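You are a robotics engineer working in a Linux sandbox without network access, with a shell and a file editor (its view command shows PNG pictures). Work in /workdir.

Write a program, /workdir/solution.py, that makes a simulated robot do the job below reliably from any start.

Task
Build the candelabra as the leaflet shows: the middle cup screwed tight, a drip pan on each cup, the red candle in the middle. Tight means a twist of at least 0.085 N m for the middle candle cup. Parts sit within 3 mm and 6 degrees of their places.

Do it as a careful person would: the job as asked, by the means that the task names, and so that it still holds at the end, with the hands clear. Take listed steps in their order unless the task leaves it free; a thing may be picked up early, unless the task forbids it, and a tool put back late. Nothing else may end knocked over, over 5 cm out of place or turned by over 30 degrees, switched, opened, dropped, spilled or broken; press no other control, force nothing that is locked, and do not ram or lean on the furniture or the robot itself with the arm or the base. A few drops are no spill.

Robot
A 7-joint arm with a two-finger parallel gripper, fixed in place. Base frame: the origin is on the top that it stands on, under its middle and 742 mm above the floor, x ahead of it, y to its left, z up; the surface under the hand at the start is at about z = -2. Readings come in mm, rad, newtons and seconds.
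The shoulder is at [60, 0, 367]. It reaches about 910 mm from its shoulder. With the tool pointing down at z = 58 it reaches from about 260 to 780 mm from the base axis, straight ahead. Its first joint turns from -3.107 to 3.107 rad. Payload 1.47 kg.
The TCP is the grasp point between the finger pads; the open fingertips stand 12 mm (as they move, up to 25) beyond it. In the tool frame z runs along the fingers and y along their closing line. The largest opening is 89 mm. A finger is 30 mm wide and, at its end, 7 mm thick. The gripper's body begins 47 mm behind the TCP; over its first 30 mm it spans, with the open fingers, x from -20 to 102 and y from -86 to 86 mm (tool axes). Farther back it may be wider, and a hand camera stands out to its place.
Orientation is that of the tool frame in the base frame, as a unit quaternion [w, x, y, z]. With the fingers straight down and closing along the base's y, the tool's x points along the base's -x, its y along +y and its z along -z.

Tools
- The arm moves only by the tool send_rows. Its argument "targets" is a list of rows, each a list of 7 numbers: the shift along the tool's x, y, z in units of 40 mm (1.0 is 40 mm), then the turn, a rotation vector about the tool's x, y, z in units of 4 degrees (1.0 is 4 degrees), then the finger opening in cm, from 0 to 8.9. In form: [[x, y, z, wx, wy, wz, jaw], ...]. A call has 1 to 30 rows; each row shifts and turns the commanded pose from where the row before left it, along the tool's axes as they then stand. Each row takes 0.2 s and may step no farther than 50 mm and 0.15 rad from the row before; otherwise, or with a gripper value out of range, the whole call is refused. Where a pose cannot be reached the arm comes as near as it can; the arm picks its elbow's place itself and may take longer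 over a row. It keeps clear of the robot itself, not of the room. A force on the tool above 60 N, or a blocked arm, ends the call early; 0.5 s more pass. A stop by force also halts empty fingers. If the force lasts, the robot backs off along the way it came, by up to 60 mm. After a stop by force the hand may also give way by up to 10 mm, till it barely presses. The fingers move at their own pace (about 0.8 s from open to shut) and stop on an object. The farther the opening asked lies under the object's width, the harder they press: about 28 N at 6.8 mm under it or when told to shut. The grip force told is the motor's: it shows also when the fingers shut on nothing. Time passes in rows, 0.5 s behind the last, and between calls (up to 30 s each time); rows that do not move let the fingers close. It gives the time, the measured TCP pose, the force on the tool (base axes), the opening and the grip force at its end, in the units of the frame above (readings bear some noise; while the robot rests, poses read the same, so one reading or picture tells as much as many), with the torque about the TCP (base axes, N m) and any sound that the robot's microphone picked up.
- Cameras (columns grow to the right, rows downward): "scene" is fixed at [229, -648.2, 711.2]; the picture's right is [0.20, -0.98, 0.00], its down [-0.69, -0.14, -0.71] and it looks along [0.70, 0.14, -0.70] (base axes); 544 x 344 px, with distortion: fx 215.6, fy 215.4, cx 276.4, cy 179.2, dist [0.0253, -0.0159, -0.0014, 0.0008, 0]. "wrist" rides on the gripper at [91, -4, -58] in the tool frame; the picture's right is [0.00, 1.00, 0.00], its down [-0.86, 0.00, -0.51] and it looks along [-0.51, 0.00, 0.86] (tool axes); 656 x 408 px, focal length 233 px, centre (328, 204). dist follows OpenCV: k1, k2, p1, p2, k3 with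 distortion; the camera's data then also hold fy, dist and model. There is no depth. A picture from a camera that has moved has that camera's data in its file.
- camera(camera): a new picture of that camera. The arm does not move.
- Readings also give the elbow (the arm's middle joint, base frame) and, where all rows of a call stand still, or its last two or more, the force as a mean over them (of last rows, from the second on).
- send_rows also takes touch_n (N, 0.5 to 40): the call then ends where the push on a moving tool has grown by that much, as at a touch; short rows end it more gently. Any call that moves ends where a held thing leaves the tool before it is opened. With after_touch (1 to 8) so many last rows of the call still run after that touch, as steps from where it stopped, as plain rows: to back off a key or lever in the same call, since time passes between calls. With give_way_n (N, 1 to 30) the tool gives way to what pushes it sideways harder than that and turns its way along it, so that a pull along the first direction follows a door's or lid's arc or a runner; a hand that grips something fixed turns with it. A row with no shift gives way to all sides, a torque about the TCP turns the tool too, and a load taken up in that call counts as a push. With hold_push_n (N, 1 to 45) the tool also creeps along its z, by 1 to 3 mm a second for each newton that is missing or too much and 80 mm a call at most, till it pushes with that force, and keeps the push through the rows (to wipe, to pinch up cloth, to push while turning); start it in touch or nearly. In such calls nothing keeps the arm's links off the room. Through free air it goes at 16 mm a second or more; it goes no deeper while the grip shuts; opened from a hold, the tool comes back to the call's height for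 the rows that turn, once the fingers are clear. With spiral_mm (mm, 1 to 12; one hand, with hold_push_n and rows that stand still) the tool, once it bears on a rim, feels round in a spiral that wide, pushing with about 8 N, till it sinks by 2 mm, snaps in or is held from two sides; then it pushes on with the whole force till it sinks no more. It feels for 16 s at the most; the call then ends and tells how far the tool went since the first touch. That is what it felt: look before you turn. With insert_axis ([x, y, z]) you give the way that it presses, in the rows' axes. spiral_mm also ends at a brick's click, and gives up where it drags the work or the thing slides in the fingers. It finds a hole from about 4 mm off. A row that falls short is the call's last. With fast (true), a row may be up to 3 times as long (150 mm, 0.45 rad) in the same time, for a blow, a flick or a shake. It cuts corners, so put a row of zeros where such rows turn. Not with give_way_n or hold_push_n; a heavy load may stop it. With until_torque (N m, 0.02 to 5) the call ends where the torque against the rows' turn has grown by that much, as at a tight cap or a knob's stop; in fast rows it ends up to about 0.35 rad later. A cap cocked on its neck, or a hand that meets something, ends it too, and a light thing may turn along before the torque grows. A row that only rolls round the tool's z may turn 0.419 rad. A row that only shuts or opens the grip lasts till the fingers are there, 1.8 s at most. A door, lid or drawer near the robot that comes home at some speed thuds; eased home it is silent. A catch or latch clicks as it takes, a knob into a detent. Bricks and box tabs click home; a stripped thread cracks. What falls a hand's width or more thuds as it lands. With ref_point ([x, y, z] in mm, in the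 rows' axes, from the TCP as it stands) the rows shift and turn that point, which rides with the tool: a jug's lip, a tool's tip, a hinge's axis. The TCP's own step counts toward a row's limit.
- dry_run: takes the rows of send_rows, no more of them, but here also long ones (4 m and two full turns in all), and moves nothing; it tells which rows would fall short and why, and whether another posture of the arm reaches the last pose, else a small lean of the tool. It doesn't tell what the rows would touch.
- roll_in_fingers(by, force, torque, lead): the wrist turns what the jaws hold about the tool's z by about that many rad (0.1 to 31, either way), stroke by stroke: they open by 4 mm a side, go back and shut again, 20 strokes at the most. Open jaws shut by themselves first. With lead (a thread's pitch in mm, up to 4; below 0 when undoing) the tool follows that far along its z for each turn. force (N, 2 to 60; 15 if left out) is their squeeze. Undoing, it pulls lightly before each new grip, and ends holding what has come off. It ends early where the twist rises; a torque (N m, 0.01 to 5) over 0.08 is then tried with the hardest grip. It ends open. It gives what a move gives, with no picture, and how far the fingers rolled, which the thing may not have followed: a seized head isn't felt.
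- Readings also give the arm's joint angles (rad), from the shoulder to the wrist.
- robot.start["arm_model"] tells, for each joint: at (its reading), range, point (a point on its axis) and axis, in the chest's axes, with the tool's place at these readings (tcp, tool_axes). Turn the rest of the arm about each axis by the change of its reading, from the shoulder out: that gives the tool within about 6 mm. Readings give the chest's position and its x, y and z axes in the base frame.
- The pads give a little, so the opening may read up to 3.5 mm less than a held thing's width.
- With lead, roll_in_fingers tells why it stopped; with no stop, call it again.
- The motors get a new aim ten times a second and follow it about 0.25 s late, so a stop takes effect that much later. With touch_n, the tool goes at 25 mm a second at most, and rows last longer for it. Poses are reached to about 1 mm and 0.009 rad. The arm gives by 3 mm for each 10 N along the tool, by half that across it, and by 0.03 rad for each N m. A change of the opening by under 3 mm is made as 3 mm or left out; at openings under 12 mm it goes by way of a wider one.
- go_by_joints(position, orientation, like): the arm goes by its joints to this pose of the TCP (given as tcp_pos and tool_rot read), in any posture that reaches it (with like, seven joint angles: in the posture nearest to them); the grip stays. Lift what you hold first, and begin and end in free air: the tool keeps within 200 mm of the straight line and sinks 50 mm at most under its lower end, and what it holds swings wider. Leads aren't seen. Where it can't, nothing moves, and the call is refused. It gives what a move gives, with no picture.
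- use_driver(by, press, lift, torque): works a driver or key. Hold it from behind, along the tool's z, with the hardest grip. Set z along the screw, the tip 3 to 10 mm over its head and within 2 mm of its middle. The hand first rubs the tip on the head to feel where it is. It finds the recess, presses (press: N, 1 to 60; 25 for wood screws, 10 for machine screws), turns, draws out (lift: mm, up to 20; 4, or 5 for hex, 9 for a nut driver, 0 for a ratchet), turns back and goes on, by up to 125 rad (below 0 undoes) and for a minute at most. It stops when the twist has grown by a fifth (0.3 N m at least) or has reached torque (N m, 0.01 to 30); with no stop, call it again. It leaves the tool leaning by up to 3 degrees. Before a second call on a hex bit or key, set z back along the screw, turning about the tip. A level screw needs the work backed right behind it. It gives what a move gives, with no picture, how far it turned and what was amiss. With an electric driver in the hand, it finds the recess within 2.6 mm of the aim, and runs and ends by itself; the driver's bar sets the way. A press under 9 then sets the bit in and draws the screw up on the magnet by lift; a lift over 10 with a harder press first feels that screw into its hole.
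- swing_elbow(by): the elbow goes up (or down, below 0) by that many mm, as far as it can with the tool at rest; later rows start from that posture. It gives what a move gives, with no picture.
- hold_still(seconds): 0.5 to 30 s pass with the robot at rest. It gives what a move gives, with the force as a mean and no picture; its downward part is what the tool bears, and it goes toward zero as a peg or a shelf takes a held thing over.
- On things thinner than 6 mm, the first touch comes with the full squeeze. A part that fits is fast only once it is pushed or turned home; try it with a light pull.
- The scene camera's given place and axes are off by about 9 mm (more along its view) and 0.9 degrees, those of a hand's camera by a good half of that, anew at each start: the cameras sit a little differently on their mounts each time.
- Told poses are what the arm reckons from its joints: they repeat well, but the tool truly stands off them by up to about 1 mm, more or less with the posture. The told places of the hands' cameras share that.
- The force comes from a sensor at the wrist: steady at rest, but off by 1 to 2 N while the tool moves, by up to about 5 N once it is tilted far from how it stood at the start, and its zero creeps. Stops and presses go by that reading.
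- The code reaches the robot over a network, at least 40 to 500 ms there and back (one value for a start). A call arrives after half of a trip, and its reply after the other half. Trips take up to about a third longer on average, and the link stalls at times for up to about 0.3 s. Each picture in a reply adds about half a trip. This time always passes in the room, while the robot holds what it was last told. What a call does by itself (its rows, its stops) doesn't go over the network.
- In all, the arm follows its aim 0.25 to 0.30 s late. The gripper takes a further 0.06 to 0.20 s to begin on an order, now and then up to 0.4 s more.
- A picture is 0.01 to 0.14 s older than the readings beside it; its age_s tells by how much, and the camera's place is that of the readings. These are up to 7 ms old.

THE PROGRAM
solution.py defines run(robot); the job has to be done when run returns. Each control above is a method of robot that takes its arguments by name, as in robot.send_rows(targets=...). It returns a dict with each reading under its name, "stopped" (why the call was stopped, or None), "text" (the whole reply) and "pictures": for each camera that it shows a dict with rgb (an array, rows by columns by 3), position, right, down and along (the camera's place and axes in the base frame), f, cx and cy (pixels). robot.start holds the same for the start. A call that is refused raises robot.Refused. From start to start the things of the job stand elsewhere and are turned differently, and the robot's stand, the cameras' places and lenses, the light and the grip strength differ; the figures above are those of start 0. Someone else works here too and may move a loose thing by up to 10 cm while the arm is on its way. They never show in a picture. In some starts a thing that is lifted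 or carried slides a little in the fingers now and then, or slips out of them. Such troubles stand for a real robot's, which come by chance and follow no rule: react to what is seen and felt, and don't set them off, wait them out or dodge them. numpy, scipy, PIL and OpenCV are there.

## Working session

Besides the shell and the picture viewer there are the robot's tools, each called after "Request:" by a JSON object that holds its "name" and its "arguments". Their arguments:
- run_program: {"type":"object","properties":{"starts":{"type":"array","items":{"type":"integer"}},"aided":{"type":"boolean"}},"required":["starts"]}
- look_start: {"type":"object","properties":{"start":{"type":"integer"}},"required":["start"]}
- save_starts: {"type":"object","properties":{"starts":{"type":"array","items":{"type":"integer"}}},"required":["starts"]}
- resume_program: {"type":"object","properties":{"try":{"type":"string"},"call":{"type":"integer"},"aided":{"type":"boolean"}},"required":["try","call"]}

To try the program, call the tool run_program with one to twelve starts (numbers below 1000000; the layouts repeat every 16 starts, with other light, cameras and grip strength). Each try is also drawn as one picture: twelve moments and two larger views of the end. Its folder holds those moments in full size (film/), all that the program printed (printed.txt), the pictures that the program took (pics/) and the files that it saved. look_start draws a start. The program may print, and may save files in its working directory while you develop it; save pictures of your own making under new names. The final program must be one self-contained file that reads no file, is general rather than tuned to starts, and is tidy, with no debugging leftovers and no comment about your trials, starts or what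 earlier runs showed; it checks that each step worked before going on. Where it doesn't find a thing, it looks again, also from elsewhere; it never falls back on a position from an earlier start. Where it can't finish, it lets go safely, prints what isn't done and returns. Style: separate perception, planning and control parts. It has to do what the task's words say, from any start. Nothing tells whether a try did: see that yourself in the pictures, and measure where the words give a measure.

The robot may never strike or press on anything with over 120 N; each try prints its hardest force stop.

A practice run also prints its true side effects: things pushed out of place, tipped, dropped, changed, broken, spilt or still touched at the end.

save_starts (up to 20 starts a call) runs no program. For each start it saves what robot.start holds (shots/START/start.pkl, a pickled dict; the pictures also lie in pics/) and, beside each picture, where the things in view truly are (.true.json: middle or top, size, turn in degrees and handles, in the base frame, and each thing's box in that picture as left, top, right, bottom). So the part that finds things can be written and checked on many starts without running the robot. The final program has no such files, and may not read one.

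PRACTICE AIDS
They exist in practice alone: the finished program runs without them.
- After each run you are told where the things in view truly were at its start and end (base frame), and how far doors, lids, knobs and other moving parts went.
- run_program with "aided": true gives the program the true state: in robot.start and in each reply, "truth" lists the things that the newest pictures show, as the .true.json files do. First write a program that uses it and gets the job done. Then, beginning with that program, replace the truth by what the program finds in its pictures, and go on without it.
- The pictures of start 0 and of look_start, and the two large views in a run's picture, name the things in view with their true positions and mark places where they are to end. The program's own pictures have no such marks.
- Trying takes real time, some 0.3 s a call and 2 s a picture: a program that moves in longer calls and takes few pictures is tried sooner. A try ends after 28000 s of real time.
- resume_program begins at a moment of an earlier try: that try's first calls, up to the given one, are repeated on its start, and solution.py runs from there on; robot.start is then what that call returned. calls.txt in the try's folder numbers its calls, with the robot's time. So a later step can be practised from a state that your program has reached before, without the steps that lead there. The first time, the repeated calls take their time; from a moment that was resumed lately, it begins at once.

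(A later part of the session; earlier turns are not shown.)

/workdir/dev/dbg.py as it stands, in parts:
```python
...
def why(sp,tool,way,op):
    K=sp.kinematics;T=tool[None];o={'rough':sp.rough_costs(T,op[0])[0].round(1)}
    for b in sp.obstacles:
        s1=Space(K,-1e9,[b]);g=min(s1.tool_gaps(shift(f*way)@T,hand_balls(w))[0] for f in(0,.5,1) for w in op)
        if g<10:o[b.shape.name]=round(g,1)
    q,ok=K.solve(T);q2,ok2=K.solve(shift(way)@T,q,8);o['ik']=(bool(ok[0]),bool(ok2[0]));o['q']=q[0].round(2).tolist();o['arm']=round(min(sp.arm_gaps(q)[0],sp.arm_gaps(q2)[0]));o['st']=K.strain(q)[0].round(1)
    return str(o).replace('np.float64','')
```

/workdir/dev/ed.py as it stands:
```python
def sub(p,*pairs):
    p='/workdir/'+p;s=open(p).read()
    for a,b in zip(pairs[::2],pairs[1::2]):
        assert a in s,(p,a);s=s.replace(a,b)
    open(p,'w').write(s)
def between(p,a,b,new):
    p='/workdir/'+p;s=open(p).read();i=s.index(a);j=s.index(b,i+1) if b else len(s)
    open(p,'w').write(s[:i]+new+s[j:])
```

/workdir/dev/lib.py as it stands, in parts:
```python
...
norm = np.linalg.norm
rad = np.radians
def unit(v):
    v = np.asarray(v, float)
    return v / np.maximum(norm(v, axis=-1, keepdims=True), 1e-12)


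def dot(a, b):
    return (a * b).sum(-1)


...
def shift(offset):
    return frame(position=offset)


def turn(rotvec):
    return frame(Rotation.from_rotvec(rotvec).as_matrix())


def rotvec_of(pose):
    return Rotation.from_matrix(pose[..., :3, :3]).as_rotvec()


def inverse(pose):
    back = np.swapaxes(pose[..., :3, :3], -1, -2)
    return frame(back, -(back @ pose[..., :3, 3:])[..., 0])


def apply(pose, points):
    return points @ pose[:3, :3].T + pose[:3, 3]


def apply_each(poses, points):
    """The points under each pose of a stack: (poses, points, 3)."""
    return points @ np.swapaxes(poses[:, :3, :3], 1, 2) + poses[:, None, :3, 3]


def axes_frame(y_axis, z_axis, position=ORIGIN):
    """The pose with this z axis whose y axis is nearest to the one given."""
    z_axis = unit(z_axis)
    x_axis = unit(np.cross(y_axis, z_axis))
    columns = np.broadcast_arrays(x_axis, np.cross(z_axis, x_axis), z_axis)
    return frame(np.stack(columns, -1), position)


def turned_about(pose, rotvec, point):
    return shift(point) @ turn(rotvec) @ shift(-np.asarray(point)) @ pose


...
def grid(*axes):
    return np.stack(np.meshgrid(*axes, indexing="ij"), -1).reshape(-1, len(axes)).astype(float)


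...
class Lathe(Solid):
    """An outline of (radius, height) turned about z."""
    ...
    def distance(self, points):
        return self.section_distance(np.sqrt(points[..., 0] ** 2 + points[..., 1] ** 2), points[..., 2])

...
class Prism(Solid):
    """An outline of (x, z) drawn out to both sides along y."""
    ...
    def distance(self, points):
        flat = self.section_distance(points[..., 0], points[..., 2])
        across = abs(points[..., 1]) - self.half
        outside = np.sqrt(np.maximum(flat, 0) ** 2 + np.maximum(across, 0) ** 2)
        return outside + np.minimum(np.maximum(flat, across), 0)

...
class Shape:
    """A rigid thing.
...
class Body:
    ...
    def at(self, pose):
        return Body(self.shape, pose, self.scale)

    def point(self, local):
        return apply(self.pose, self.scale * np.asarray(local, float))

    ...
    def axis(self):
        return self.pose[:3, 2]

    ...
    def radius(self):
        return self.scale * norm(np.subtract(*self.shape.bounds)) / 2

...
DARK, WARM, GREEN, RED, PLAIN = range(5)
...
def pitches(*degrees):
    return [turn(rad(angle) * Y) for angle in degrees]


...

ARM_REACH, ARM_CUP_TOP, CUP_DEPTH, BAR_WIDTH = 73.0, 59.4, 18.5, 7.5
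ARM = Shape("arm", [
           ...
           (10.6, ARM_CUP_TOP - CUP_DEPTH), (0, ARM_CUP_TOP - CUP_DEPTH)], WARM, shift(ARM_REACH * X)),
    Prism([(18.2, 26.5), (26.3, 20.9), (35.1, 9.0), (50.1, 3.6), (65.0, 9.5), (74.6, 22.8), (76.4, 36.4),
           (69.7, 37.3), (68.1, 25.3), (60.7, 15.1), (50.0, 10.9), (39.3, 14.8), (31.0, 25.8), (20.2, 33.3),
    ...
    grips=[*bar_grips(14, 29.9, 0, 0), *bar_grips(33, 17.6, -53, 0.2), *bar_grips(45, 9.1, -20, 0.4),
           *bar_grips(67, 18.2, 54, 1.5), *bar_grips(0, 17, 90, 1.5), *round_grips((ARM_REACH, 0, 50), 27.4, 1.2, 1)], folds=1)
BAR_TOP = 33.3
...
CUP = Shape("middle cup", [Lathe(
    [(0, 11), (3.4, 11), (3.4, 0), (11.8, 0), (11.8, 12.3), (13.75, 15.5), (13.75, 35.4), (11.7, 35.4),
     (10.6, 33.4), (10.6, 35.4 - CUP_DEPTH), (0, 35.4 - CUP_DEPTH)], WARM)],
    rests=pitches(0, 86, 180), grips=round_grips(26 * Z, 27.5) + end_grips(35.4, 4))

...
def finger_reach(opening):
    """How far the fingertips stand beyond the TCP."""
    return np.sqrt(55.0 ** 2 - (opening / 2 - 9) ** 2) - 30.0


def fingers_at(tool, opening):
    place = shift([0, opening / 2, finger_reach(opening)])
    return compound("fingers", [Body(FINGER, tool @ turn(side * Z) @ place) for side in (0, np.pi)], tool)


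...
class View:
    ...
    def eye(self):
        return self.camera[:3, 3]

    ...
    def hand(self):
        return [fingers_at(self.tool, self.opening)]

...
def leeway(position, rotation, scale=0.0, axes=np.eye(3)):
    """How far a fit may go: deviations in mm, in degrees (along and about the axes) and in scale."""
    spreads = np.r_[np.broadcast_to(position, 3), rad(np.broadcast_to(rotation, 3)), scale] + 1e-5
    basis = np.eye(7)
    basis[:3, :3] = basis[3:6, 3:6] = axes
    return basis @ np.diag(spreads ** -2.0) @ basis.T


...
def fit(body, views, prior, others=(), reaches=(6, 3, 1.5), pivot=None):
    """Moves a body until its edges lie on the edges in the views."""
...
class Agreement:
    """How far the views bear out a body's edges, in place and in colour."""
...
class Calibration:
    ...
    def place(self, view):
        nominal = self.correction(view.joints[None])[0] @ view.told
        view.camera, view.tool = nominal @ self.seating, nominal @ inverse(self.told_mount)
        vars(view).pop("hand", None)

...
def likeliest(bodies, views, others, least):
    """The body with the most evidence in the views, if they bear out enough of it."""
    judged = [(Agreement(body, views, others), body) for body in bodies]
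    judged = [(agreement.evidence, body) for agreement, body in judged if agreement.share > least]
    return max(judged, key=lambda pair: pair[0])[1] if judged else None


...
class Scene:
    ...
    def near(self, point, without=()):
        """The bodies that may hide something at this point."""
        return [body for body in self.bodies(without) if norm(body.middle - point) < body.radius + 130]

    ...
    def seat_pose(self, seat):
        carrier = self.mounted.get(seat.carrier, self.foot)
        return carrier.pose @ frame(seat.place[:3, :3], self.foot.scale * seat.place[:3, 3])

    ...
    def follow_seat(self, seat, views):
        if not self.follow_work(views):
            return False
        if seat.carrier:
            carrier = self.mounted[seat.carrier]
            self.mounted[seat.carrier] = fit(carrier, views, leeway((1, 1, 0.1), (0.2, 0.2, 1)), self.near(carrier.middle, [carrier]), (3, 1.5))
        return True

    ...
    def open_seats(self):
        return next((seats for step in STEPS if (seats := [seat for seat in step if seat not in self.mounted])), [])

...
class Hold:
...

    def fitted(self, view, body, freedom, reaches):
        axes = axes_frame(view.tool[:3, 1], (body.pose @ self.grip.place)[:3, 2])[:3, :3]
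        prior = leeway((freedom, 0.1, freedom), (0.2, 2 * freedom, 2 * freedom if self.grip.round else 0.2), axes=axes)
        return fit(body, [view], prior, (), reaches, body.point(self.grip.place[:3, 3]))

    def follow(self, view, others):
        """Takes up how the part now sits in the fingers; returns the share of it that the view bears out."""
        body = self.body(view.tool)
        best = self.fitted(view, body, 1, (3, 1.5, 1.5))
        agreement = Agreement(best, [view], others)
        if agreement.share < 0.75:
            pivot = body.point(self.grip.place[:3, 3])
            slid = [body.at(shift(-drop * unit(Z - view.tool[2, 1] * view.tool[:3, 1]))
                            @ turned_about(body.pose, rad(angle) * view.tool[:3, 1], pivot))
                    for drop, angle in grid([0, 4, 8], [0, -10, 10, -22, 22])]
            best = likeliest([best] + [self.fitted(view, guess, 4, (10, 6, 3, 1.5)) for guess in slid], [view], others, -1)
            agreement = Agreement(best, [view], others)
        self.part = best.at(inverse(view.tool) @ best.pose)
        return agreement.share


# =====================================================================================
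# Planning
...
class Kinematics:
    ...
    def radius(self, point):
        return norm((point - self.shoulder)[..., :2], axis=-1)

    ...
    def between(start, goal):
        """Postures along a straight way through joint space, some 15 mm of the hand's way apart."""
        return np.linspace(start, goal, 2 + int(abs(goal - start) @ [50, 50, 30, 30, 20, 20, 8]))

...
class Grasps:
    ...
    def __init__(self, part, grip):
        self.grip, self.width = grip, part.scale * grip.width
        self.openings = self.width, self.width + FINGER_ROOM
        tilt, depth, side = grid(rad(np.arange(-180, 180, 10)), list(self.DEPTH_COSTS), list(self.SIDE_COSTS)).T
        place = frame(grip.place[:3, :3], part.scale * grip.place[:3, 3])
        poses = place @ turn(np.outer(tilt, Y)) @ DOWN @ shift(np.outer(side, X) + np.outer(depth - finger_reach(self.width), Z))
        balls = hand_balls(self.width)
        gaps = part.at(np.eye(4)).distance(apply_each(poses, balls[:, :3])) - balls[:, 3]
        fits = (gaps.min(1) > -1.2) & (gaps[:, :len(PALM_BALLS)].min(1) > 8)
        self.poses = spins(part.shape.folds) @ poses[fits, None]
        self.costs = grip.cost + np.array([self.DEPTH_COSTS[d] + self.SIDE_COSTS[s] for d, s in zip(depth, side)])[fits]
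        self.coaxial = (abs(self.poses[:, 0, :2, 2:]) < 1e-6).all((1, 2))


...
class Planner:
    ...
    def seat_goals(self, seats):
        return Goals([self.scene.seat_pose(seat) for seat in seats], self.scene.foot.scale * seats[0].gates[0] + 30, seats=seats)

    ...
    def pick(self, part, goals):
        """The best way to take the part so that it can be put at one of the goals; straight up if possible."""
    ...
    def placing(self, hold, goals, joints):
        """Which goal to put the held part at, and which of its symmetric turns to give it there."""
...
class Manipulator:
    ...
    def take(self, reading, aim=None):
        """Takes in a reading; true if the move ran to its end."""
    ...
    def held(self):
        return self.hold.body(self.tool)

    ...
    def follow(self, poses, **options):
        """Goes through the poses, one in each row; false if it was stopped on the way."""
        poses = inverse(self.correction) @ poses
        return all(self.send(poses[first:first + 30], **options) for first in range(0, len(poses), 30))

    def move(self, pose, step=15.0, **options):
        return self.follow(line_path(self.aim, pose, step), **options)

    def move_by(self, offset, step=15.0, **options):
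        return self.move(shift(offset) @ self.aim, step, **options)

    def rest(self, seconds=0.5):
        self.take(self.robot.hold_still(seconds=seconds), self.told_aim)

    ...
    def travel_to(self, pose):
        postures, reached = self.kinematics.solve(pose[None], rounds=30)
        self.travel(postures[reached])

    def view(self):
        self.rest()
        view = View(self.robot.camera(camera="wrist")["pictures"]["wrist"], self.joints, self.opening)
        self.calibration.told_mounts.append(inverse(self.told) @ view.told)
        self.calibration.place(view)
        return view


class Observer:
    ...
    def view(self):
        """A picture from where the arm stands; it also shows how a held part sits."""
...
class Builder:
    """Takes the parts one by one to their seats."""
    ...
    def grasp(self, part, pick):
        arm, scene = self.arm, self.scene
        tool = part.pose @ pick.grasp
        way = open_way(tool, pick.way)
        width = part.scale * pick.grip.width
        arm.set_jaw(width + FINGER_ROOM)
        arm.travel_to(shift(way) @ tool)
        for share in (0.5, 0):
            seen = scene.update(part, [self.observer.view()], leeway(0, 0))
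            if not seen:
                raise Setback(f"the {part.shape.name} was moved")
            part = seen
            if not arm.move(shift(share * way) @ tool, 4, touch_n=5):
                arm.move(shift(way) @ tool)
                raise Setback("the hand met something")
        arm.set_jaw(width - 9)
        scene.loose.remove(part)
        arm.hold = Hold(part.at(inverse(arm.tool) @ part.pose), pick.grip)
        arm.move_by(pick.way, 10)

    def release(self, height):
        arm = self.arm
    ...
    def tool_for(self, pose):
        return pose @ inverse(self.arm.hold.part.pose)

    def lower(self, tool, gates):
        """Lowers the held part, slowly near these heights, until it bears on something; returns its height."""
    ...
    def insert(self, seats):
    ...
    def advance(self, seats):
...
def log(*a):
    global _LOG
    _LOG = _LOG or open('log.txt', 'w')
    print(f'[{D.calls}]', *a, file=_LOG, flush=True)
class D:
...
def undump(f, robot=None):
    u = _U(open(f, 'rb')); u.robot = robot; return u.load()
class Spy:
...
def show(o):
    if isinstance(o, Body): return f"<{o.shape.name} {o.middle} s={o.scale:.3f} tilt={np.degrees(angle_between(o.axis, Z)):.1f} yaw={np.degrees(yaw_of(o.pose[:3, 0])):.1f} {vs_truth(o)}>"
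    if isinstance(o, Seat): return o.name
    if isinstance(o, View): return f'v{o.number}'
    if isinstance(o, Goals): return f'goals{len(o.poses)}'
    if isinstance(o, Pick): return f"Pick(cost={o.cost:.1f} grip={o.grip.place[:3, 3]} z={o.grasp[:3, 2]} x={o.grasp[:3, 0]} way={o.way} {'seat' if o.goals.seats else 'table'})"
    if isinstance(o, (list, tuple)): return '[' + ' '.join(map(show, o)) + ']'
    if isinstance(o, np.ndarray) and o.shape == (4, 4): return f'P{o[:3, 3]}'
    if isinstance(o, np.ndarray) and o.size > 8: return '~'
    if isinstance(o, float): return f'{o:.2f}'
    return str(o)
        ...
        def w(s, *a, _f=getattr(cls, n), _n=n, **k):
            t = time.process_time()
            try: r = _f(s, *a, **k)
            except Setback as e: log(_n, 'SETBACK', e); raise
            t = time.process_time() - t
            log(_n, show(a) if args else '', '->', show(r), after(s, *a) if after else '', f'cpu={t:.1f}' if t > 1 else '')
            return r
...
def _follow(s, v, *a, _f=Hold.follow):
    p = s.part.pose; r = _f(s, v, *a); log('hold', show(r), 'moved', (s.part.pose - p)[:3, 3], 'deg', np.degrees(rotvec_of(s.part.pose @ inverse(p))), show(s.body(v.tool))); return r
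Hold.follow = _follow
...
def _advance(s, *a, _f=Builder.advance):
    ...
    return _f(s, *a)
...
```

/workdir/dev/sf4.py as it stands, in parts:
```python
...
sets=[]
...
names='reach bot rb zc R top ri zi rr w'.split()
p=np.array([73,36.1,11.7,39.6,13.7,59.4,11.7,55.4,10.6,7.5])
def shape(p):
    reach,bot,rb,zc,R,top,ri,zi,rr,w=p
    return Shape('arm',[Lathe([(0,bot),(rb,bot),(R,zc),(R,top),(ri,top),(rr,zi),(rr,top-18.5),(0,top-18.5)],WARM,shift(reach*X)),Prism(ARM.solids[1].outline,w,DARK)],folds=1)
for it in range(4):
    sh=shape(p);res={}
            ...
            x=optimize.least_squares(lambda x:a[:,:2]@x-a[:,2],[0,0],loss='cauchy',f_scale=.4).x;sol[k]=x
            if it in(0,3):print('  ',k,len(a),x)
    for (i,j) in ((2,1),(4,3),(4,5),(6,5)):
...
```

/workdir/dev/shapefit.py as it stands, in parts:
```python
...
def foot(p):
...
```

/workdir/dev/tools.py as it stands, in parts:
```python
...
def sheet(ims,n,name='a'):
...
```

View /workdir/dev/a.png

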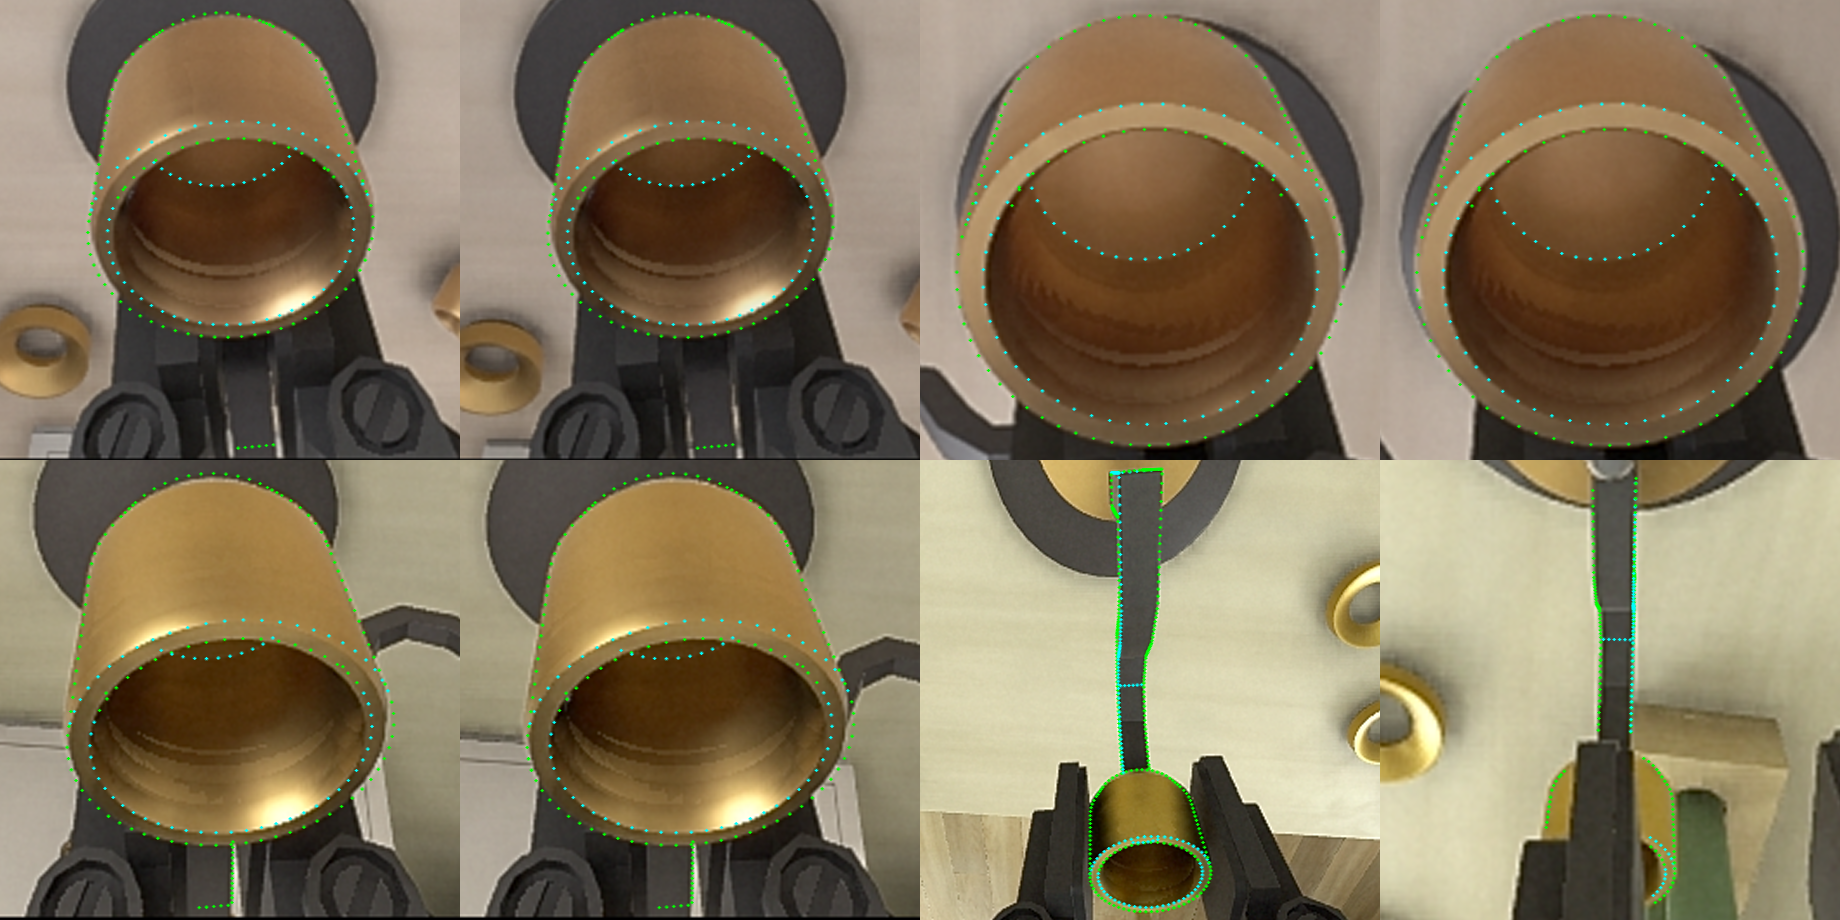

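```bash
cd /workdir && python3 - <<'E'
import sys;sys.path.insert(0,'dev')
from ed import *
sub('dev/sf4.py',"p=np.array([73,36.1,11.7,39.6,13.7,59.4,11.7,55.4,10.6,7.5])","p=np.array([73,36.1,11.7,39.9,13.8,59.4,11.6,56.4,10.6,7.5])",
"(R,zc),(R,top),","(R,zc),(R,top-.8),(R-.42,top),","for it in range(4)","for it in range(2)","if it in(0,3)","if it in(1,)","    p[2]+=g","    #p[2]+=g",
"sheet([","for s in sets[-7:]: print(np.degrees(s[0].axis[:2]),s[0].position)\nsheet([")
E
cd dev; timeout 500 python3 sf4.py | sed 's/np.float64//g'
```

```text
0 [73.  36.1 11.7 39.9 13.8 59.4 11.6 56.4 10.6  7.5] 0.8360650119266677
1 [73.  36.1 11.7 39.9 13.8 59.4 11.6 56.4 10.6  7.5] 0.8366527714954907
   ('cup', (11.7), (36.1)) 259 [-0.11 -0.16]
   ('cup', (13.8), (39.9)) 686 [0.09 0.26]
   ('cup', (13.8), (58.6)) 560 [ 0.1  -0.45]
   ('cup', (13.4), (59.4)) 2047 [-0.03  0.02]
   ('cup', (11.6), (59.4)) 1816 [-0.03  0.02]
   ('cup', (10.6), (56.4)) 134 [-0.08 -0.41]
   ('cup', (13.8), -1) 919 [0.13 0.11]
   ('bar',) 6269 [-0.05  0.  ]
   ('cup', (10.6), (40.9)) 396 [-0.03 -0.41]
[-0.34 -2.54] [518.81  78.   108.61]
[ 0.19 -0.45] [517.63  76.44  92.39]
[-0.34  0.18] [523.96  51.19 108.74]
[-0.18 -0.58] [523.31  50.88  89.61]
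[-2.45  0.8 ] [401.69  72.03 108.51]
[-0.74 -0.8 ] [400.63  73.54  91.21]
[-0.09  1.63] [464.67 -94.29 114.41]
```

```bash
cd /workdir && python3 - <<'E'
import sys;sys.path.insert(0,'dev')
from ed import *
between('src/22_parts.py','ARM_REACH, ARM_CUP_TOP','    Prism([(18.2','''ARM_REACH, ARM_CUP_TOP, CUP_DEPTH, BAR_WIDTH = 73.0, 59.4, 18.8, 7.4
CUP_WALL = np.array([(13.9, -19.3), (13.9, -1.2), (13.38, 0), (11.6, 0), (10.55, -3.4), (10.55, -CUP_DEPTH), (0, -CUP_DEPTH)])
ARM = Shape("arm", [
    Lathe([(0, 36), (11.6, 36), *CUP_WALL + [0, ARM_CUP_TOP]], WARM, shift(ARM_REACH * X)),
''')
between('src/22_parts.py','    [(0, 11), (3.4, 11)','    rests=pitches(0, 86','''    [(0, 11), (3.4, 11), (3.4, 0), (11.8, 0), (11.8, 12.3), *CUP_WALL + [0, 35.4]], WARM)],
''')
sub('src/22_parts.py','27.4, 1.2, 1','27.8, 1.2, 1','26 * Z, 27.5','26 * Z, 27.8')
between('src/38_hold.py','    def follow(',None,'''    def follow(self, view, others):
        """Takes up how the part now sits in the fingers; returns the share of it that the view bears out."""
        body = self.body(view.tool)
        best = self.fitted(view, body, others, 1, (4, 3, 1.5, 1.5))
        agreement = Agreement(best, [view], others)
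        if agreement.share < 0.8:
            pivot = body.point(self.grip.place[:3, 3])
            slid = [body.at(shift(-drop * unit(Z - view.tool[2, 1] * view.tool[:3, 1]))
                            @ turned_about(body.pose, rad(angle) * view.tool[:3, 1], pivot))
                    for drop, angle in grid([0, 4, 8], [0, -10, 10, -22, 22])]
            rival = likeliest([self.fitted(view, guess, others, 4, (10, 6, 3, 1.5)) for guess in slid], [view], others, -1)
            challenge = Agreement(rival, [view], others)
            if challenge.share > agreement.share + 0.08 and challenge.evidence > agreement.evidence + 8:
                best, agreement = rival, challenge
        self.part = best.at(inverse(view.tool) @ best.pose)
        return agreement.share
''')
sub('src/38_hold.py','def fitted(self, view, body, freedom','def fitted(self, view, body, others, freedom','prior, (), reaches','prior, others, reaches')
sub('src/44_grasps.py','seats[0].gates[0] + 30','seats[0].gates[0] + self.HOVER')
sub('src/54_builder.py','''        arm.move_by(pick.way, 10)
''','''        arm.move_by(pick.way, 10)
        self.observer.view()
''')
E
cat > dev/e9.py <<'E'
def run(robot):
    r = Spy(robot); b = undump('/workdir/runs/012_start7/v/state235.pkl', r); arm, S, ob = b.arm, b.scene, b.observer
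    arm.take(r.hold_still(seconds=0.5))
    def insert(seats):
        goals = b.planner.seat_goals(seats); goal, spin = b.planner.placing(arm.hold, goals, arm.joints); seat = seats[goal]
        g = S.foot.scale * seat.gates[0]
        arm.travel_to(shift(goals.height * Z) @ b.tool_for(S.seat_pose(seat))); S.follow_seat(seat, [ob.view()])
        def wrench():
            arm.rest(); return np.r_[arm.reading['mean force'], 1000 * np.array(arm.reading['torque'])]
        for e in [(0,0,0,0,0),(1,0,0,0,0),(-1,0,0,0,0),(2,0,0,0,0),(-2,0,0,0,0),(0,1,0,0,0),(0,-1,0,0,0),(0,2,0,0,0),(0,-2,0,0,0),(0,0,0,3,0),(0,0,0,-3,0),(0,0,2,0,0),(0,0,-2,0,0),(0,0,0,0,3),(0,0,0,0,0)]:
            arm.move(shift((g + 8) * Z) @ b.tool_for(S.seat_pose(seat)), touch_n=5); p0 = arm.hold.part.pose; f0 = S.foot.position
            S.follow_seat(seat, [ob.view()]); pose = S.seat_pose(seat); R = pose[:3, :3]
            print('   pivot', np.degrees(rotvec_of(inverse(p0) @ arm.hold.part.pose))[1].round(1), 'foot', (S.foot.position - f0)[:2].round(1))
            tool = b.tool_for(pose @ shift([*e[:2], 0]) @ turn(rad(np.array(e[2:], float))))
            arm.move(shift((g + 4) * Z) @ tool); w0 = wrench(); print(e)
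            for k in range(2):
                h = b.lower(tool, [g, 0]); arm.move_by(-1.5 * Z); w = wrench() - w0; tip = arm.held.position
                print('   h %.1f' % h, 'at', ((tip - pose[:3, 3]) * [1, 1, 0] @ R)[:2].round(1), 'F', (w[:3] @ R).round(1), 'M', ((w[3:] + np.cross(arm.tool[:3, 3] - tip, w[:3])) @ R).round())
                if h < 2: break
            arm.move(shift((g + 8) * Z) @ tool, 5)
    b.insert = insert
    Builder.advance.__defaults__; _advance.__kwdefaults__['_f'](b, S.open_seats())
E
dev/build.sh solution.py dev/debug.py dev/e9.py; dev/build.sh dev/lib.py dev/debug.py
```

```text
(no output)
```

Request:
{"name": "resume_program", "arguments": {"try": "012_start7", "call": 235, "aided": true}}

```text
start 7: the program ran to its end; ended at 727 s after 172 calls; force stops 0; side effects: candle arm3 is still touched; picture: runs/017_start7/film.png
truly, at the start (base frame, mm): candelabra foot middle [389.0, 87.0, 61.0], turned -34.0 degrees; wooden column middle [568.0, -151.0, 14.0], turned 153.0 degrees; brass hub middle [545.0, -8.0, 7.0], turned -34.0 degrees; candle arm middle [351.0, -19.0, 24.0], turned 138.0 degrees; candle arm middle [366.0, -376.0, 24.0], turned -114.0 degrees; candle arm middle [186.0, -156.0, 24.0], turned -23.0 degrees; candle arm middle [291.0, -117.0, 33.0], turned -129.0 degrees; flanged wooden collar middle [589.0, -94.0, 7.0], turned -115.0 degrees; drip pan middle [684.0, 1.0, 0.0], turned 3.0 degrees; green candle middle [567.0, 245.0, 52.0], turned 150.0 degrees; drip pan middle [793.0, 182.0, 0.0], turned 13.0 degrees; green candle middle [608.0, 265.0, 52.0], turned -54.0 degrees; drip pan middle [762.0, 291.0, 0.0], turned -125.0 degrees; green candle middle [649.0, 285.0,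 52.0], turned -45.0 degrees; drip pan middle [625.0, 144.0, 0.0], turned -162.0 degrees; green candle middle [485.0, 205.0, 52.0], turned -107.0 degrees
truly, at the end (base frame, mm): candelabra foot middle [391.0, 88.0, 61.0], turned -33.0 degrees; wooden column middle [391.0, 88.0, 29.0], turned -170.0 degrees; brass hub middle [391.0, 88.0, 65.0], turned 57.0 degrees; candle arm middle [339.0, 121.0, 91.0], turned 147.0 degrees; candle arm middle [357.0, 38.0, 81.0], turned -123.0 degrees; candle arm middle [186.0, -156.0, 24.0], turned -23.0 degrees; candle arm middle [448.0, 49.0, 99.0], turned 118.0 degrees; flanged wooden collar middle [589.0, -94.0, 7.0], turned -115.0 degrees; drip pan middle [684.0, 1.0, 0.0], turned 3.0 degrees; green candle middle [567.0, 245.0, 52.0], turned 150.0 degrees; drip pan middle [793.0, 182.0, 0.0], turned 13.0 degrees; green candle middle [608.0, 265.0, 52.0], turned -54.0 degrees; drip pan middle [762.0, 291.0, 0.0], turned -125.0 degrees; green candle middle [649.0, 285.0, 52.0], turned -45.0 degrees; drip pan middle [625.0, 144.0, 0.0], turned -162.0 degrees; green candle middle [485.0, 205.0, 52.0], turned -107.0 degrees
   pivot -0.2 foot [ 0.1 -0.1]
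(0, 0, 0, 0, 0)
   h -0.2 at [0.5 0.2] F [ 2.4 -0.4  3.6] M [ 61. -96.   7.]
   pivot 0.2 foot [-0.6  0.6]
(1, 0, 0, 0, 0)
   h 25.2 at [0.8 0. ] F [-0.  -0.3 -0. ] M [37. -6.  0.]
   h 10.5 at [1.2 0.1] F [-0.2  0.1  0. ] M [-46.   2.  -6.]
   pivot 0.8 foot [ 0.3 -0.3]
(-1, 0, 0, 0, 0)
   h 25.5 at [-1.3  0.6] F [-0.1  0.1 -0.2] M [  1. -41.   5.]
   h -3.9 at [-1.9  0.7] F [-2.2 -0.5  3.3] M [  7. -74.   1.]
   pivot -16.0 foot [ 0.5 -0.5]
(2, 0, 0, 0, 0)
   h -4.3 at [1.9 1.2] F [ 0.1 -0.2 -0.1] M [42.  6. -8.]
   pivot -22.1 foot [ 0.3 -0.1]
(-2, 0, 0, 0, 0)
   h -4.8 at [-1.6  1.3] F [ 0.3 -0.1  0.1] M [20. 16. -5.]
   pivot -0.1 foot [ 0.2 -0.2]
(0, 1, 0, 0, 0)
   h -4.1 at [-0.2  2.7] F [-0.5 -0.1  0.1] M [-22. -71.   8.]
   pivot 0.0 foot [-0.1 -0. ]
(0, -1, 0, 0, 0)
   h -4.2 at [-0.2  1.1] F [-0.2  0.  -0.1] M [-42. -31.  34.]
   pivot 0.0 foot [0.1 0.3]
(0, 2, 0, 0, 0)
   h -4.6 at [-0.7  4.6] F [ 0.  -0.3  0.5] M [ 56. -76. -43.]
   pivot 0.0 foot [ 0.1 -0. ]
(0, -2, 0, 0, 0)
   h -4.2 at [-0.4  0.9] F [0.2 0.  0.1] M [ 1. 15. -9.]
   pivot -9.5 foot [-0.3 -0. ]
(0, 0, 0, 3, 0)
   h -3.3 at [ 1.2 -0.2] F [0.  0.1 0.2] M [ 41. -40. -36.]
   pivot -0.1 foot [ 0.4 -0.3]
(0, 0, 0, -3, 0)
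   h -3.8 at [1.4 0.1] F [-0.1 -0.1  0.1] M [ 17. -47.  -4.]
   pivot 0.0 foot [-0.2  0. ]
(0, 0, 2, 0, 0)
   h -4.2 at [2.1 1.1] F [-0.2 -0.2  0.3] M [ 26. -69. -21.]
   pivot 0.0 foot [-0.2  0.1]
(0, 0, -2, 0, 0)
   h -5.9 at [1.6 0.4] F [-0.4 -0.1 -0.2] M [ 51. -57. -27.]
   pivot 0.0 foot [ 0.3 -0. ]
(0, 0, 0, 0, 3)
   h -6.4 at [1.9 1.4] F [-0.5  0.2  0.2] M [-25. -85.  32.]
   pivot -0.0 foot [-0.2 -0.2]
(0, 0, 0, 0, 0)
   h -8.4 at [1.3 1.8] F [ 0.5 -0.1  0.3] M [-12.  28.   4.]
```

```bash
cd /workdir && grep -E "Pick|\] hold|TOUCH" runs/017_start7/log.txt | cut -c1-250 | head -24; cd dev; timeout 200 python3 vv.py 017_start7:3,4,8,9,10,12 -z 200
```

```text
[11] pick  -> Pick(cost=2.3 grip=[33.   0.  17.6] z=[ 0.12 -0.   -0.99] x=[0.99 0.   0.12] way=[ 0.  0. 60.] seat)  cpu=1.2
[26] hold 0.84 moved [ 0.39 -0.03  0.84] deg [0.07 0.93 0.07] <arm [ 289.75 -117.65   93.08] s=1.029 tilt=1.8 yaw=-129.7 | candle arm err=[-1.25 -0.65 -0.92] tilt=2 yaw=-130.0>
[26] grasp [<arm [ 289.78 -117.04   33.28] s=1.029 tilt=2.8 yaw=-129.6 > Pick(cost=2.3 grip=[33.   0.  17.6] z=[ 0.12 -0.   -0.99] x=[0.99 0.   0.12] way=[ 0.  0. 60.] seat)] -> None  
[31] hold 0.83 moved [0.24 0.02 0.16] deg [ 0.04  0.16 -0.03] <arm [435.76  49.04 165.99] s=1.029 tilt=1.4 yaw=-34.1 | candle arm err=[-0.24 -0.96 -0.01] tilt=1 yaw=-34.0>
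[34] hold 0.83 moved [0.26 0.03 0.18] deg [ 0.03  0.18 -0.05] <arm [438.35  53.19 118.33] s=1.029 tilt=1.6 yaw=-33.5 | candle arm err=[-0.65 -0.81 -0.67] tilt=1 yaw=-34.0>
[37]     send n=28 sum=[-4.3   0.44 35.3 ] {'touch_n': 3.0} t=497 p=[434.4  57.5  89.4] F=[ 0.4 -0.4  0.6] w=7.9 stopped in row 23: TOUCH's line, as far along as the tool got  
[43] hold 0.85 moved [-0.03  0.04 -0.12] deg [-0.   -0.19 -0.07] <arm [439.3   53.92 119.12] s=1.029 tilt=1.4 yaw=-33.4 | candle arm err=[ 0.3  -1.08  0.12] tilt=1 yaw=-33.0>
[46]     send n=29 sum=[-4.43  0.45 35.35] {'touch_n': 3.0} t=509 p=[433.8  57.7 114.9] F=[ 0.1 -0.5 -0.7] w=7.9 stopped in row 12: TOUCH's line, as far along as the tool got  
[49]     send n=19 sum=[-3.5   0.35 27.96] {'touch_n': 3.0} t=513 p=[434.2  57.9 100.2] F=[ 0.2 -0.2 -0.6] w=7.9 stopped in row 5: TOUCH's line, as far along as the tool got  
[55] hold 0.87 moved [-0.12  0.07 -0.53] deg [-0.07 -0.76 -0.13] <arm [438.51  54.3  118.15] s=1.029 tilt=0.8 yaw=-33.3 | candle arm err=[-0.49 -1.7   0.15] tilt=1 yaw=-33.0>
[58]     send n=29 sum=[-4.89  0.51 35.29] {'touch_n': 3.0} t=524 p=[432.9  59.4 115.1] F=[ 0.4 -0.4 -1. ] w=7.9 stopped in row 12: TOUCH's line, as far along as the tool got  
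[61]     send n=19 sum=[-3.92  0.4  28.22] {'touch_n': 3.0} t=531 p=[431.8  59.6  85.7] F=[ 0.5 -0.3 -0.6] w=7.9 stopped in row 19: TOUCH's line, as far along as the tool got  
[67] hold 0.27 moved [ 5.71 -0.   10.53] deg [ 0.   16.03  0.03] <arm [435.51  56.65 119.57] s=1.029 tilt=17.2 yaw=-33.6 | candle arm err=[-11.49   5.65   7.57] tilt=43 yaw=-33.0>
[76] hold 0.41 moved [11.13 -0.01  9.86] deg [ 0.02 22.11  0.09] <arm [435.84  57.69 120.75] s=1.029 tilt=23.3 yaw=-34.1 | candle arm err=[-13.16   7.69  13.75] tilt=59 yaw=-32.0>
[85] hold 0.42 moved [ 0.13 -0.01 -0.04] deg [0.03 0.08 0.01] <arm [440.48  54.69 118.8 ] s=1.029 tilt=1.6 yaw=-33.8 | candle arm err=[-8.52  3.69 17.8 ] tilt=81 yaw=-29.0>
[94] hold 0.43 moved [ 0.08 -0.01 -0.04] deg [ 0.02 -0.02  0.  ] <arm [440.82  54.35 118.57] s=1.029 tilt=1.3 yaw=-33.8 | candle arm err=[-8.18  3.35 17.57] tilt=81 yaw=-29.0>
[103] hold 0.44 moved [ 0.05 -0.01 -0.04] deg [ 0.01 -0.01 -0.  ] <arm [440.38  55.22 118.46] s=1.029 tilt=1.3 yaw=-33.8 | candle arm err=[-7.62  4.22 18.46] tilt=81 yaw=-29.0>
[112] hold 0.43 moved [ 0.02 -0.   -0.08] deg [ 0.01 -0.02 -0.01] <arm [440.74  56.19 118.21] s=1.029 tilt=1.3 yaw=-33.8 | candle arm err=[-8.26  4.19 18.21] tilt=81 yaw=-29.0>
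[121] hold 0.56 moved [5.59 0.01 4.04] deg [-0.    9.46  0.01] <arm [438.21  58.73 118.  ] s=1.029 tilt=10.5 yaw=-33.9 | candle arm err=[-10.79   5.73  18.  ] tilt=81 yaw=-29.0>
[130] hold 0.54 moved [0.05 0.01 0.01] deg [-0.01  0.08 -0.01] <arm [440.52  52.17 120.38] s=1.029 tilt=1.3 yaw=-34.1 | candle arm err=[-7.48  3.17 20.38] tilt=91 yaw=103.0>
[139] hold 0.55 moved [-0.    0.01 -0.01] deg [-0.   -0.01  0.  ] <arm [441.42  51.89 119.76] s=1.029 tilt=1.6 yaw=-34.1 | candle arm err=[-7.58  3.89 19.76] tilt=91 yaw=90.0>
[148] hold 0.55 moved [ 0.    0.01 -0.02] deg [-0.01 -0.   -0.  ] <arm [441.53  52.8  118.36] s=1.029 tilt=1.5 yaw=-34.0 | candle arm err=[-8.47  3.8  20.36] tilt=91 yaw=101.0>
[157] hold 0.54 moved [ 0.    0.01 -0.01] deg [-0. -0.  0.] <arm [441.06  52.86 117.33] s=1.029 tilt=1.5 yaw=-34.1 | candle arm err=[-7.94  3.86 20.33] tilt=91 yaw=98.0>
[166] hold 0.55 moved [ 0.01  0.   -0.  ] deg [-0.  0. -0.] <arm [441.98  53.6  115.93] s=1.029 tilt=1.5 yaw=-34.0 | candle arm err=[-8.02  3.6  19.93] tilt=91 yaw=101.0>
```

View /workdir/dev/a.png

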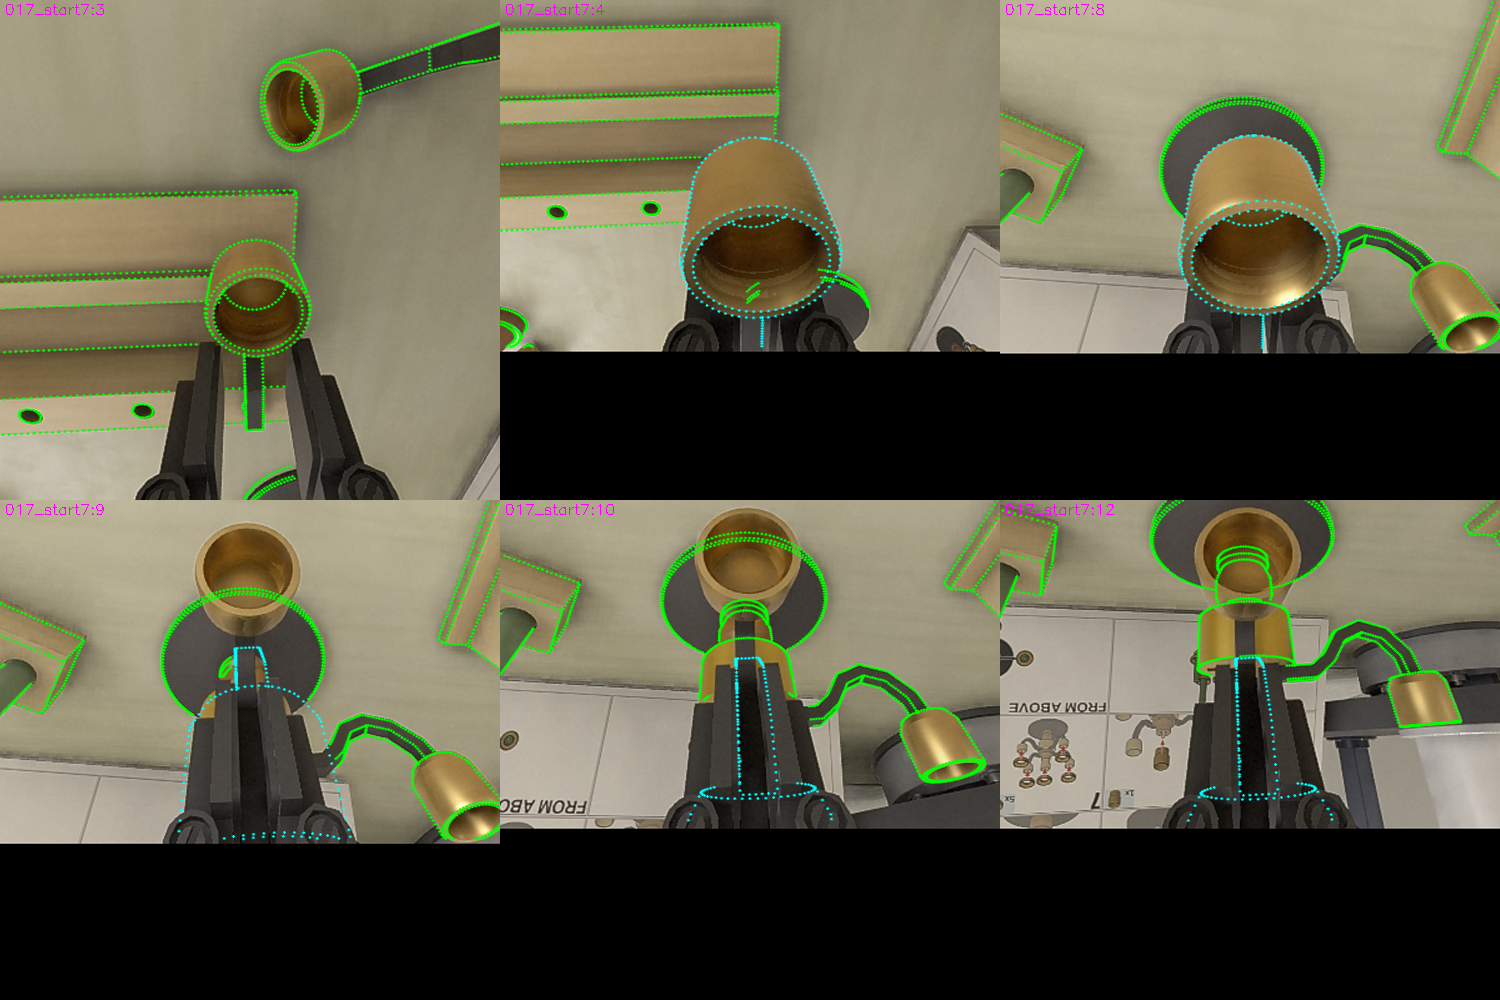

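```bash
cd /workdir; python3 - <<'E'
import sys;sys.path.insert(0,'dev')
from ed import *
sub('src/22_parts.py','''def fingers_at(''','''def pad_contacts(part, tools, width):
    """For each pose of the tool: the middle of the patch in which the pads meet the part (tool frame), and its radius."""
    pads = grid(np.linspace(-14, 14, 11), [0.7 - width / 2, width / 2 - 0.7], finger_reach(width) - np.linspace(1.5, 36, 13))
    touching = (part.distance(apply_each(tools, pads)) < 0) + 1e-6 * (norm(pads[:, ::2], axis=1) < 3)
    weights = touching / touching.sum(1, keepdims=True)
    middles = weights @ (pads * [1, 0, 1])
    return middles, np.sqrt(abs(weights @ dot(pads[:, ::2], pads[:, ::2]) - dot(middles, middles)))


def fingers_at(''')
sub('src/44_grasps.py','''        self.coaxial = (abs(self.poses''','''        self.patches = pad_contacts(part.at(np.eye(4)), poses[fits], self.width)[1]
        self.coaxial = (abs(self.poses''')
between('src/38_hold.py','    def fitted(',None,'''    def pivot(self, tool):
        """The point about which the part can swivel."""
        return apply(tool, pad_contacts(self.part, np.eye(4)[None], self.width)[0][0])

    def fitted(self, view, body, others, freedom, reaches):
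        axes = axes_frame(view.tool[:3, 1], (body.pose @ self.grip.place)[:3, 2])[:3, :3]
        prior = leeway((freedom, 0.1, freedom), (0.2, 2 * freedom, 2 * freedom if self.grip.round else 0.2), axes=axes)
        return fit(body, [view], prior, others, reaches, self.pivot(view.tool))

    def slipped(self, view, others):
        """The likeliest of the poses that the part can have slid or swivelled into."""
        body, pivot, closing = self.body(view.tool), self.pivot(view.tool), view.tool[:3, 1]
        slips = np.vstack([grid([0], np.arange(-90, 91, 10)), grid([4, 9], [-15, 0, 15])])
        guesses = [body.at(shift(-drop * unit(Z - closing[2] * closing)) @ turned_about(body.pose, rad(angle) * closing, pivot))
                   for drop, angle in slips]
        return likeliest([self.fitted(view, guess, others, 4, (14, 8, 4, 2, 1.5)) for guess in guesses], [view], others, -1)

    def follow(self, view, others):
        """Takes up how the part now sits in the fingers, and how much of it the view bears out."""
        best = self.fitted(view, self.body(view.tool), others, 1, (4, 3, 1.5, 1.5))
        agreement = Agreement(best, [view], others)
        if agreement.share < 0.78:
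            rival = self.slipped(view, others)
            challenge = Agreement(rival, [view], others)
            if challenge.share > agreement.share + 0.08 and challenge.evidence > max(agreement.evidence, 0) + 8:
                best, agreement = rival, challenge
        self.part, self.share = best.at(inverse(view.tool) @ best.pose), agreement.share
''')
sub('dev/debug.py',"log('hold', show(r),","log('hold', show(s.share),")
sub('dev/debug.py',"grip={o.grip.place[:3, 3]} z=","grip={o.grip.place[:3, 3]} at={o.grasp[:3, 3]} z=")
E
dev/build.sh dev/lib.py dev/debug.py
cat > dev/t14.py <<'E'
import sys;sys.path.insert(0,'/workdir/dev')
from tools import *
lib.log=lambda *a:print(*a)
for a in sys.argv[1:]:
    r,ns=a.split(':');ns=[int(x) for x in ns.split(',')]
    h0=undump(f'/workdir/runs/{r}/v/{ns[0]}.pkl')[2]
    for n in ns:
        v,S,h,T=undump(f'/workdir/runs/{r}/v/{n}.pkl');v.hand=v.hand[:1];D.truth=T;t=time.time();h=copy.copy(h0);print(r,n,end=' ')
        h.follow(v,S.near(v.tool[:3,3]));print('      %.1fs'%(time.time()-t),pad_contacts(h.part,np.eye(4)[None],h.width))
E
cd dev; timeout 500 python3 t14.py 017_start7:8,9,10,12 012_start3:59,60 012_start7:38,39 012_start7:51,52 012_start11:38,39 012_start11:46,47 012_start11:54,55 012_start11:62,63
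```

```text
017_start7 8 hold 0.87 moved [ 0.01  0.01 -0.02] deg [-0.   -0.   -0.02] <arm [438.52  54.3  118.17] s=1.029 tilt=0.8 yaw=-33.3 | candle arm err=[-0.48 -1.7   0.17] tilt=1 yaw=-33.0>
      0.1s (array([[-6.67,  0.  , 14.49]]), array([7.65]))
017_start7 9 hold 0.89 moved [  4.31  -0.01 -31.55] deg [ -0.   -44.59   0.06] <arm [446.43  49.5  112.02] s=1.029 tilt=43.5 yaw=-32.5 | candle arm err=[-0.57 -1.5   0.02] tilt=43 yaw=-33.0>
      0.8s (array([[-1.01,  0.  ,  5.  ]]), array([11.47]))
017_start7 10 hold 0.88 moved [  4.46  -0.02 -31.95] deg [ -0.01 -44.8    0.1 ] <arm [449.16  49.03 107.88] s=1.029 tilt=59.7 yaw=-31.9 | candle arm err=[ 0.16 -0.97  0.88] tilt=59 yaw=-32.0>
      0.8s (array([[-0.99,  0.  ,  5.07]]), array([11.53]))
017_start7 12 hold 0.84 moved [  4.59  -0.03 -32.02] deg [  0.02 -44.8    0.12] <arm [449.06  49.07 100.62] s=1.029 tilt=81.9 yaw=-28.7 | candle arm err=[ 0.06 -1.93 -0.38] tilt=81 yaw=-29.0>
      0.8s (array([[-0.85,  0.  ,  5.39]]), array([11.53]))
012_start3 59 hold 0.69 moved [ 0.26  0.03 -0.36] deg [0.   0.34 0.03] <arm [454.76  91.14 142.21] s=1.038 tilt=0.8 yaw=149.5 | candle arm err=[ 0.76 -0.86  0.21] tilt=2 yaw=149.0>
      0.6s (array([[1.06, 0.  , 8.65]]), array([12.14]))
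012_start3 60 hold 0.61 moved [ 0.04  0.02 -0.28] deg [0.01 0.28 0.02] <arm [454.48  92.25 122.3 ] s=1.038 tilt=1.3 yaw=149.5 | candle arm err=[0.48 0.25 0.3 ] tilt=2 yaw=149.0>
      0.7s (array([[0.93, 0.  , 8.65]]), array([12.29]))
012_start7 38 hold 0.82 moved [ 0.28 -0.06 -0.17] deg [-0.02  0.05 -0.05] <arm [353.25  36.36 139.61] s=1.029 tilt=2.5 yaw=-124.4 | candle arm err=[0.25 1.36 0.61] tilt=2 yaw=-124.0>
      0.0s (array([[0.22, 0.  , 7.56]]), array([12.52]))
012_start7 39 hold 0.78 moved [ 0.06 -0.05 -0.1 ] deg [-0.02  0.11 -0.04] <arm [354.26  36.82 119.23] s=1.029 tilt=1.5 yaw=-124.4 | candle arm err=[0.26 0.82 1.23] tilt=1 yaw=-124.0>
      0.8s (array([[0.22, 0.  , 7.56]]), array([12.52]))
012_start7 51 hold 0.80 moved [ 0.18 -0.05 -0.3 ] deg [-0.05  0.12 -0.04] <arm [338.38 115.72 139.24] s=1.029 tilt=1.9 yaw=145.4 | candle arm err=[ 1.38 -2.28  1.24] tilt=1 yaw=145.0>
      0.1s (array([[ 3.03,  0.  , 12.23]]), array([12.51]))
012_start7 52 hold 0.85 moved [ 0.   -0.08 -0.08] deg [-0.04 -0.01 -0.07] <arm [337.49 116.85 118.57] s=1.029 tilt=1.3 yaw=145.4 | candle arm err=[ 1.49 -2.15  0.57] tilt=1 yaw=145.0>
      0.0s (array([[ 3.03,  0.  , 12.23]]), array([12.51]))
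012_start11 38 hold 0.76 moved [ 0.09 -0.02 -0.11] deg [ 0.03 -0.09 -0.02] <arm [412.27 -62.48 144.34] s=1.025 tilt=1.9 yaw=134.4 | candle arm err=[0.27 0.52 0.34] tilt=1 yaw=134.0>
      0.9s (array([[ 3.36,  0.  , 14.92]]), array([10.17]))
012_start11 39 hold 0.68 moved [ 0.02 -0.08  0.48] deg [ 0.01 -0.66 -0.08] <arm [412.85 -64.24 125.5 ] s=1.025 tilt=0.9 yaw=134.9 | candle arm err=[-0.15  0.76  0.5 ] tilt=1 yaw=135.0>
      0.9s (array([[ 4.2 ,  0.  , 14.43]]), array([9.79]))
012_start11 46 hold 0.76 moved [ 0.31 -0.04 -0.26] deg [ 0.04  0.06 -0.06] <arm [ 411.38 -146.93  146.52] s=1.025 tilt=1.0 yaw=-134.9 | candle arm err=[0.38 1.07 0.52] tilt=2 yaw=-135.0>
      0.8s (array([[0.7 , 0.  , 8.02]]), array([12.67]))
012_start11 47 hold 0.74 moved [-0.05 -0.08 -0.01] deg [ 0.01 -0.03 -0.1 ] <arm [ 410.72 -148.14  126.4 ] s=1.025 tilt=1.1 yaw=-134.8 | candle arm err=[-0.28  0.86  0.4 ] tilt=2 yaw=-135.0>
      0.8s (array([[0.96, 0.  , 7.29]]), array([12.33]))
012_start11 54 hold 0.85 moved [-0.13  0.04  0.33] deg [ 0.11 -0.39  0.1 ] <arm [494.86 -63.42 144.04] s=1.025 tilt=1.6 yaw=44.7 | candle arm err=[-0.14  0.58  0.04] tilt=1 yaw=45.0>
      0.0s (array([[-0.  ,  0.  ,  9.16]]), array([6.36]))
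012_start11 55 hold 0.85 moved [-0.06 -0.03  0.21] deg [ 0.11 -0.28  0.04] <arm [495.16 -64.3  124.74] s=1.025 tilt=1.1 yaw=44.3 | candle arm err=[ 0.16  0.7  -0.26] tilt=1 yaw=44.0>
      0.1s (array([[-0.  ,  0.  ,  9.16]]), array([6.36]))
012_start11 62 hold 0.80 moved [ 0.22  0.02 -0.19] deg [-0.02  0.02  0.04] <arm [ 493.99 -148.84  148.71] s=1.025 tilt=1.3 yaw=-45.7 | candle arm err=[-0.01  1.16  0.71] tilt=2 yaw=-46.0>
      0.0s (array([[-0.39,  0.  ,  8.  ]]), array([12.35]))
012_start11 63 hold 0.78 moved [-0.21 -0.05  0.13] deg [-0.02 -0.12 -0.03] <arm [ 494.63 -149.6   127.92] s=1.025 tilt=1.4 yaw=-45.1 | candle arm err=[0.63 1.4  0.92] tilt=2 yaw=-45.0>
      0.9s (array([[-0.45,  0.  ,  7.95]]), array([12.19]))
```

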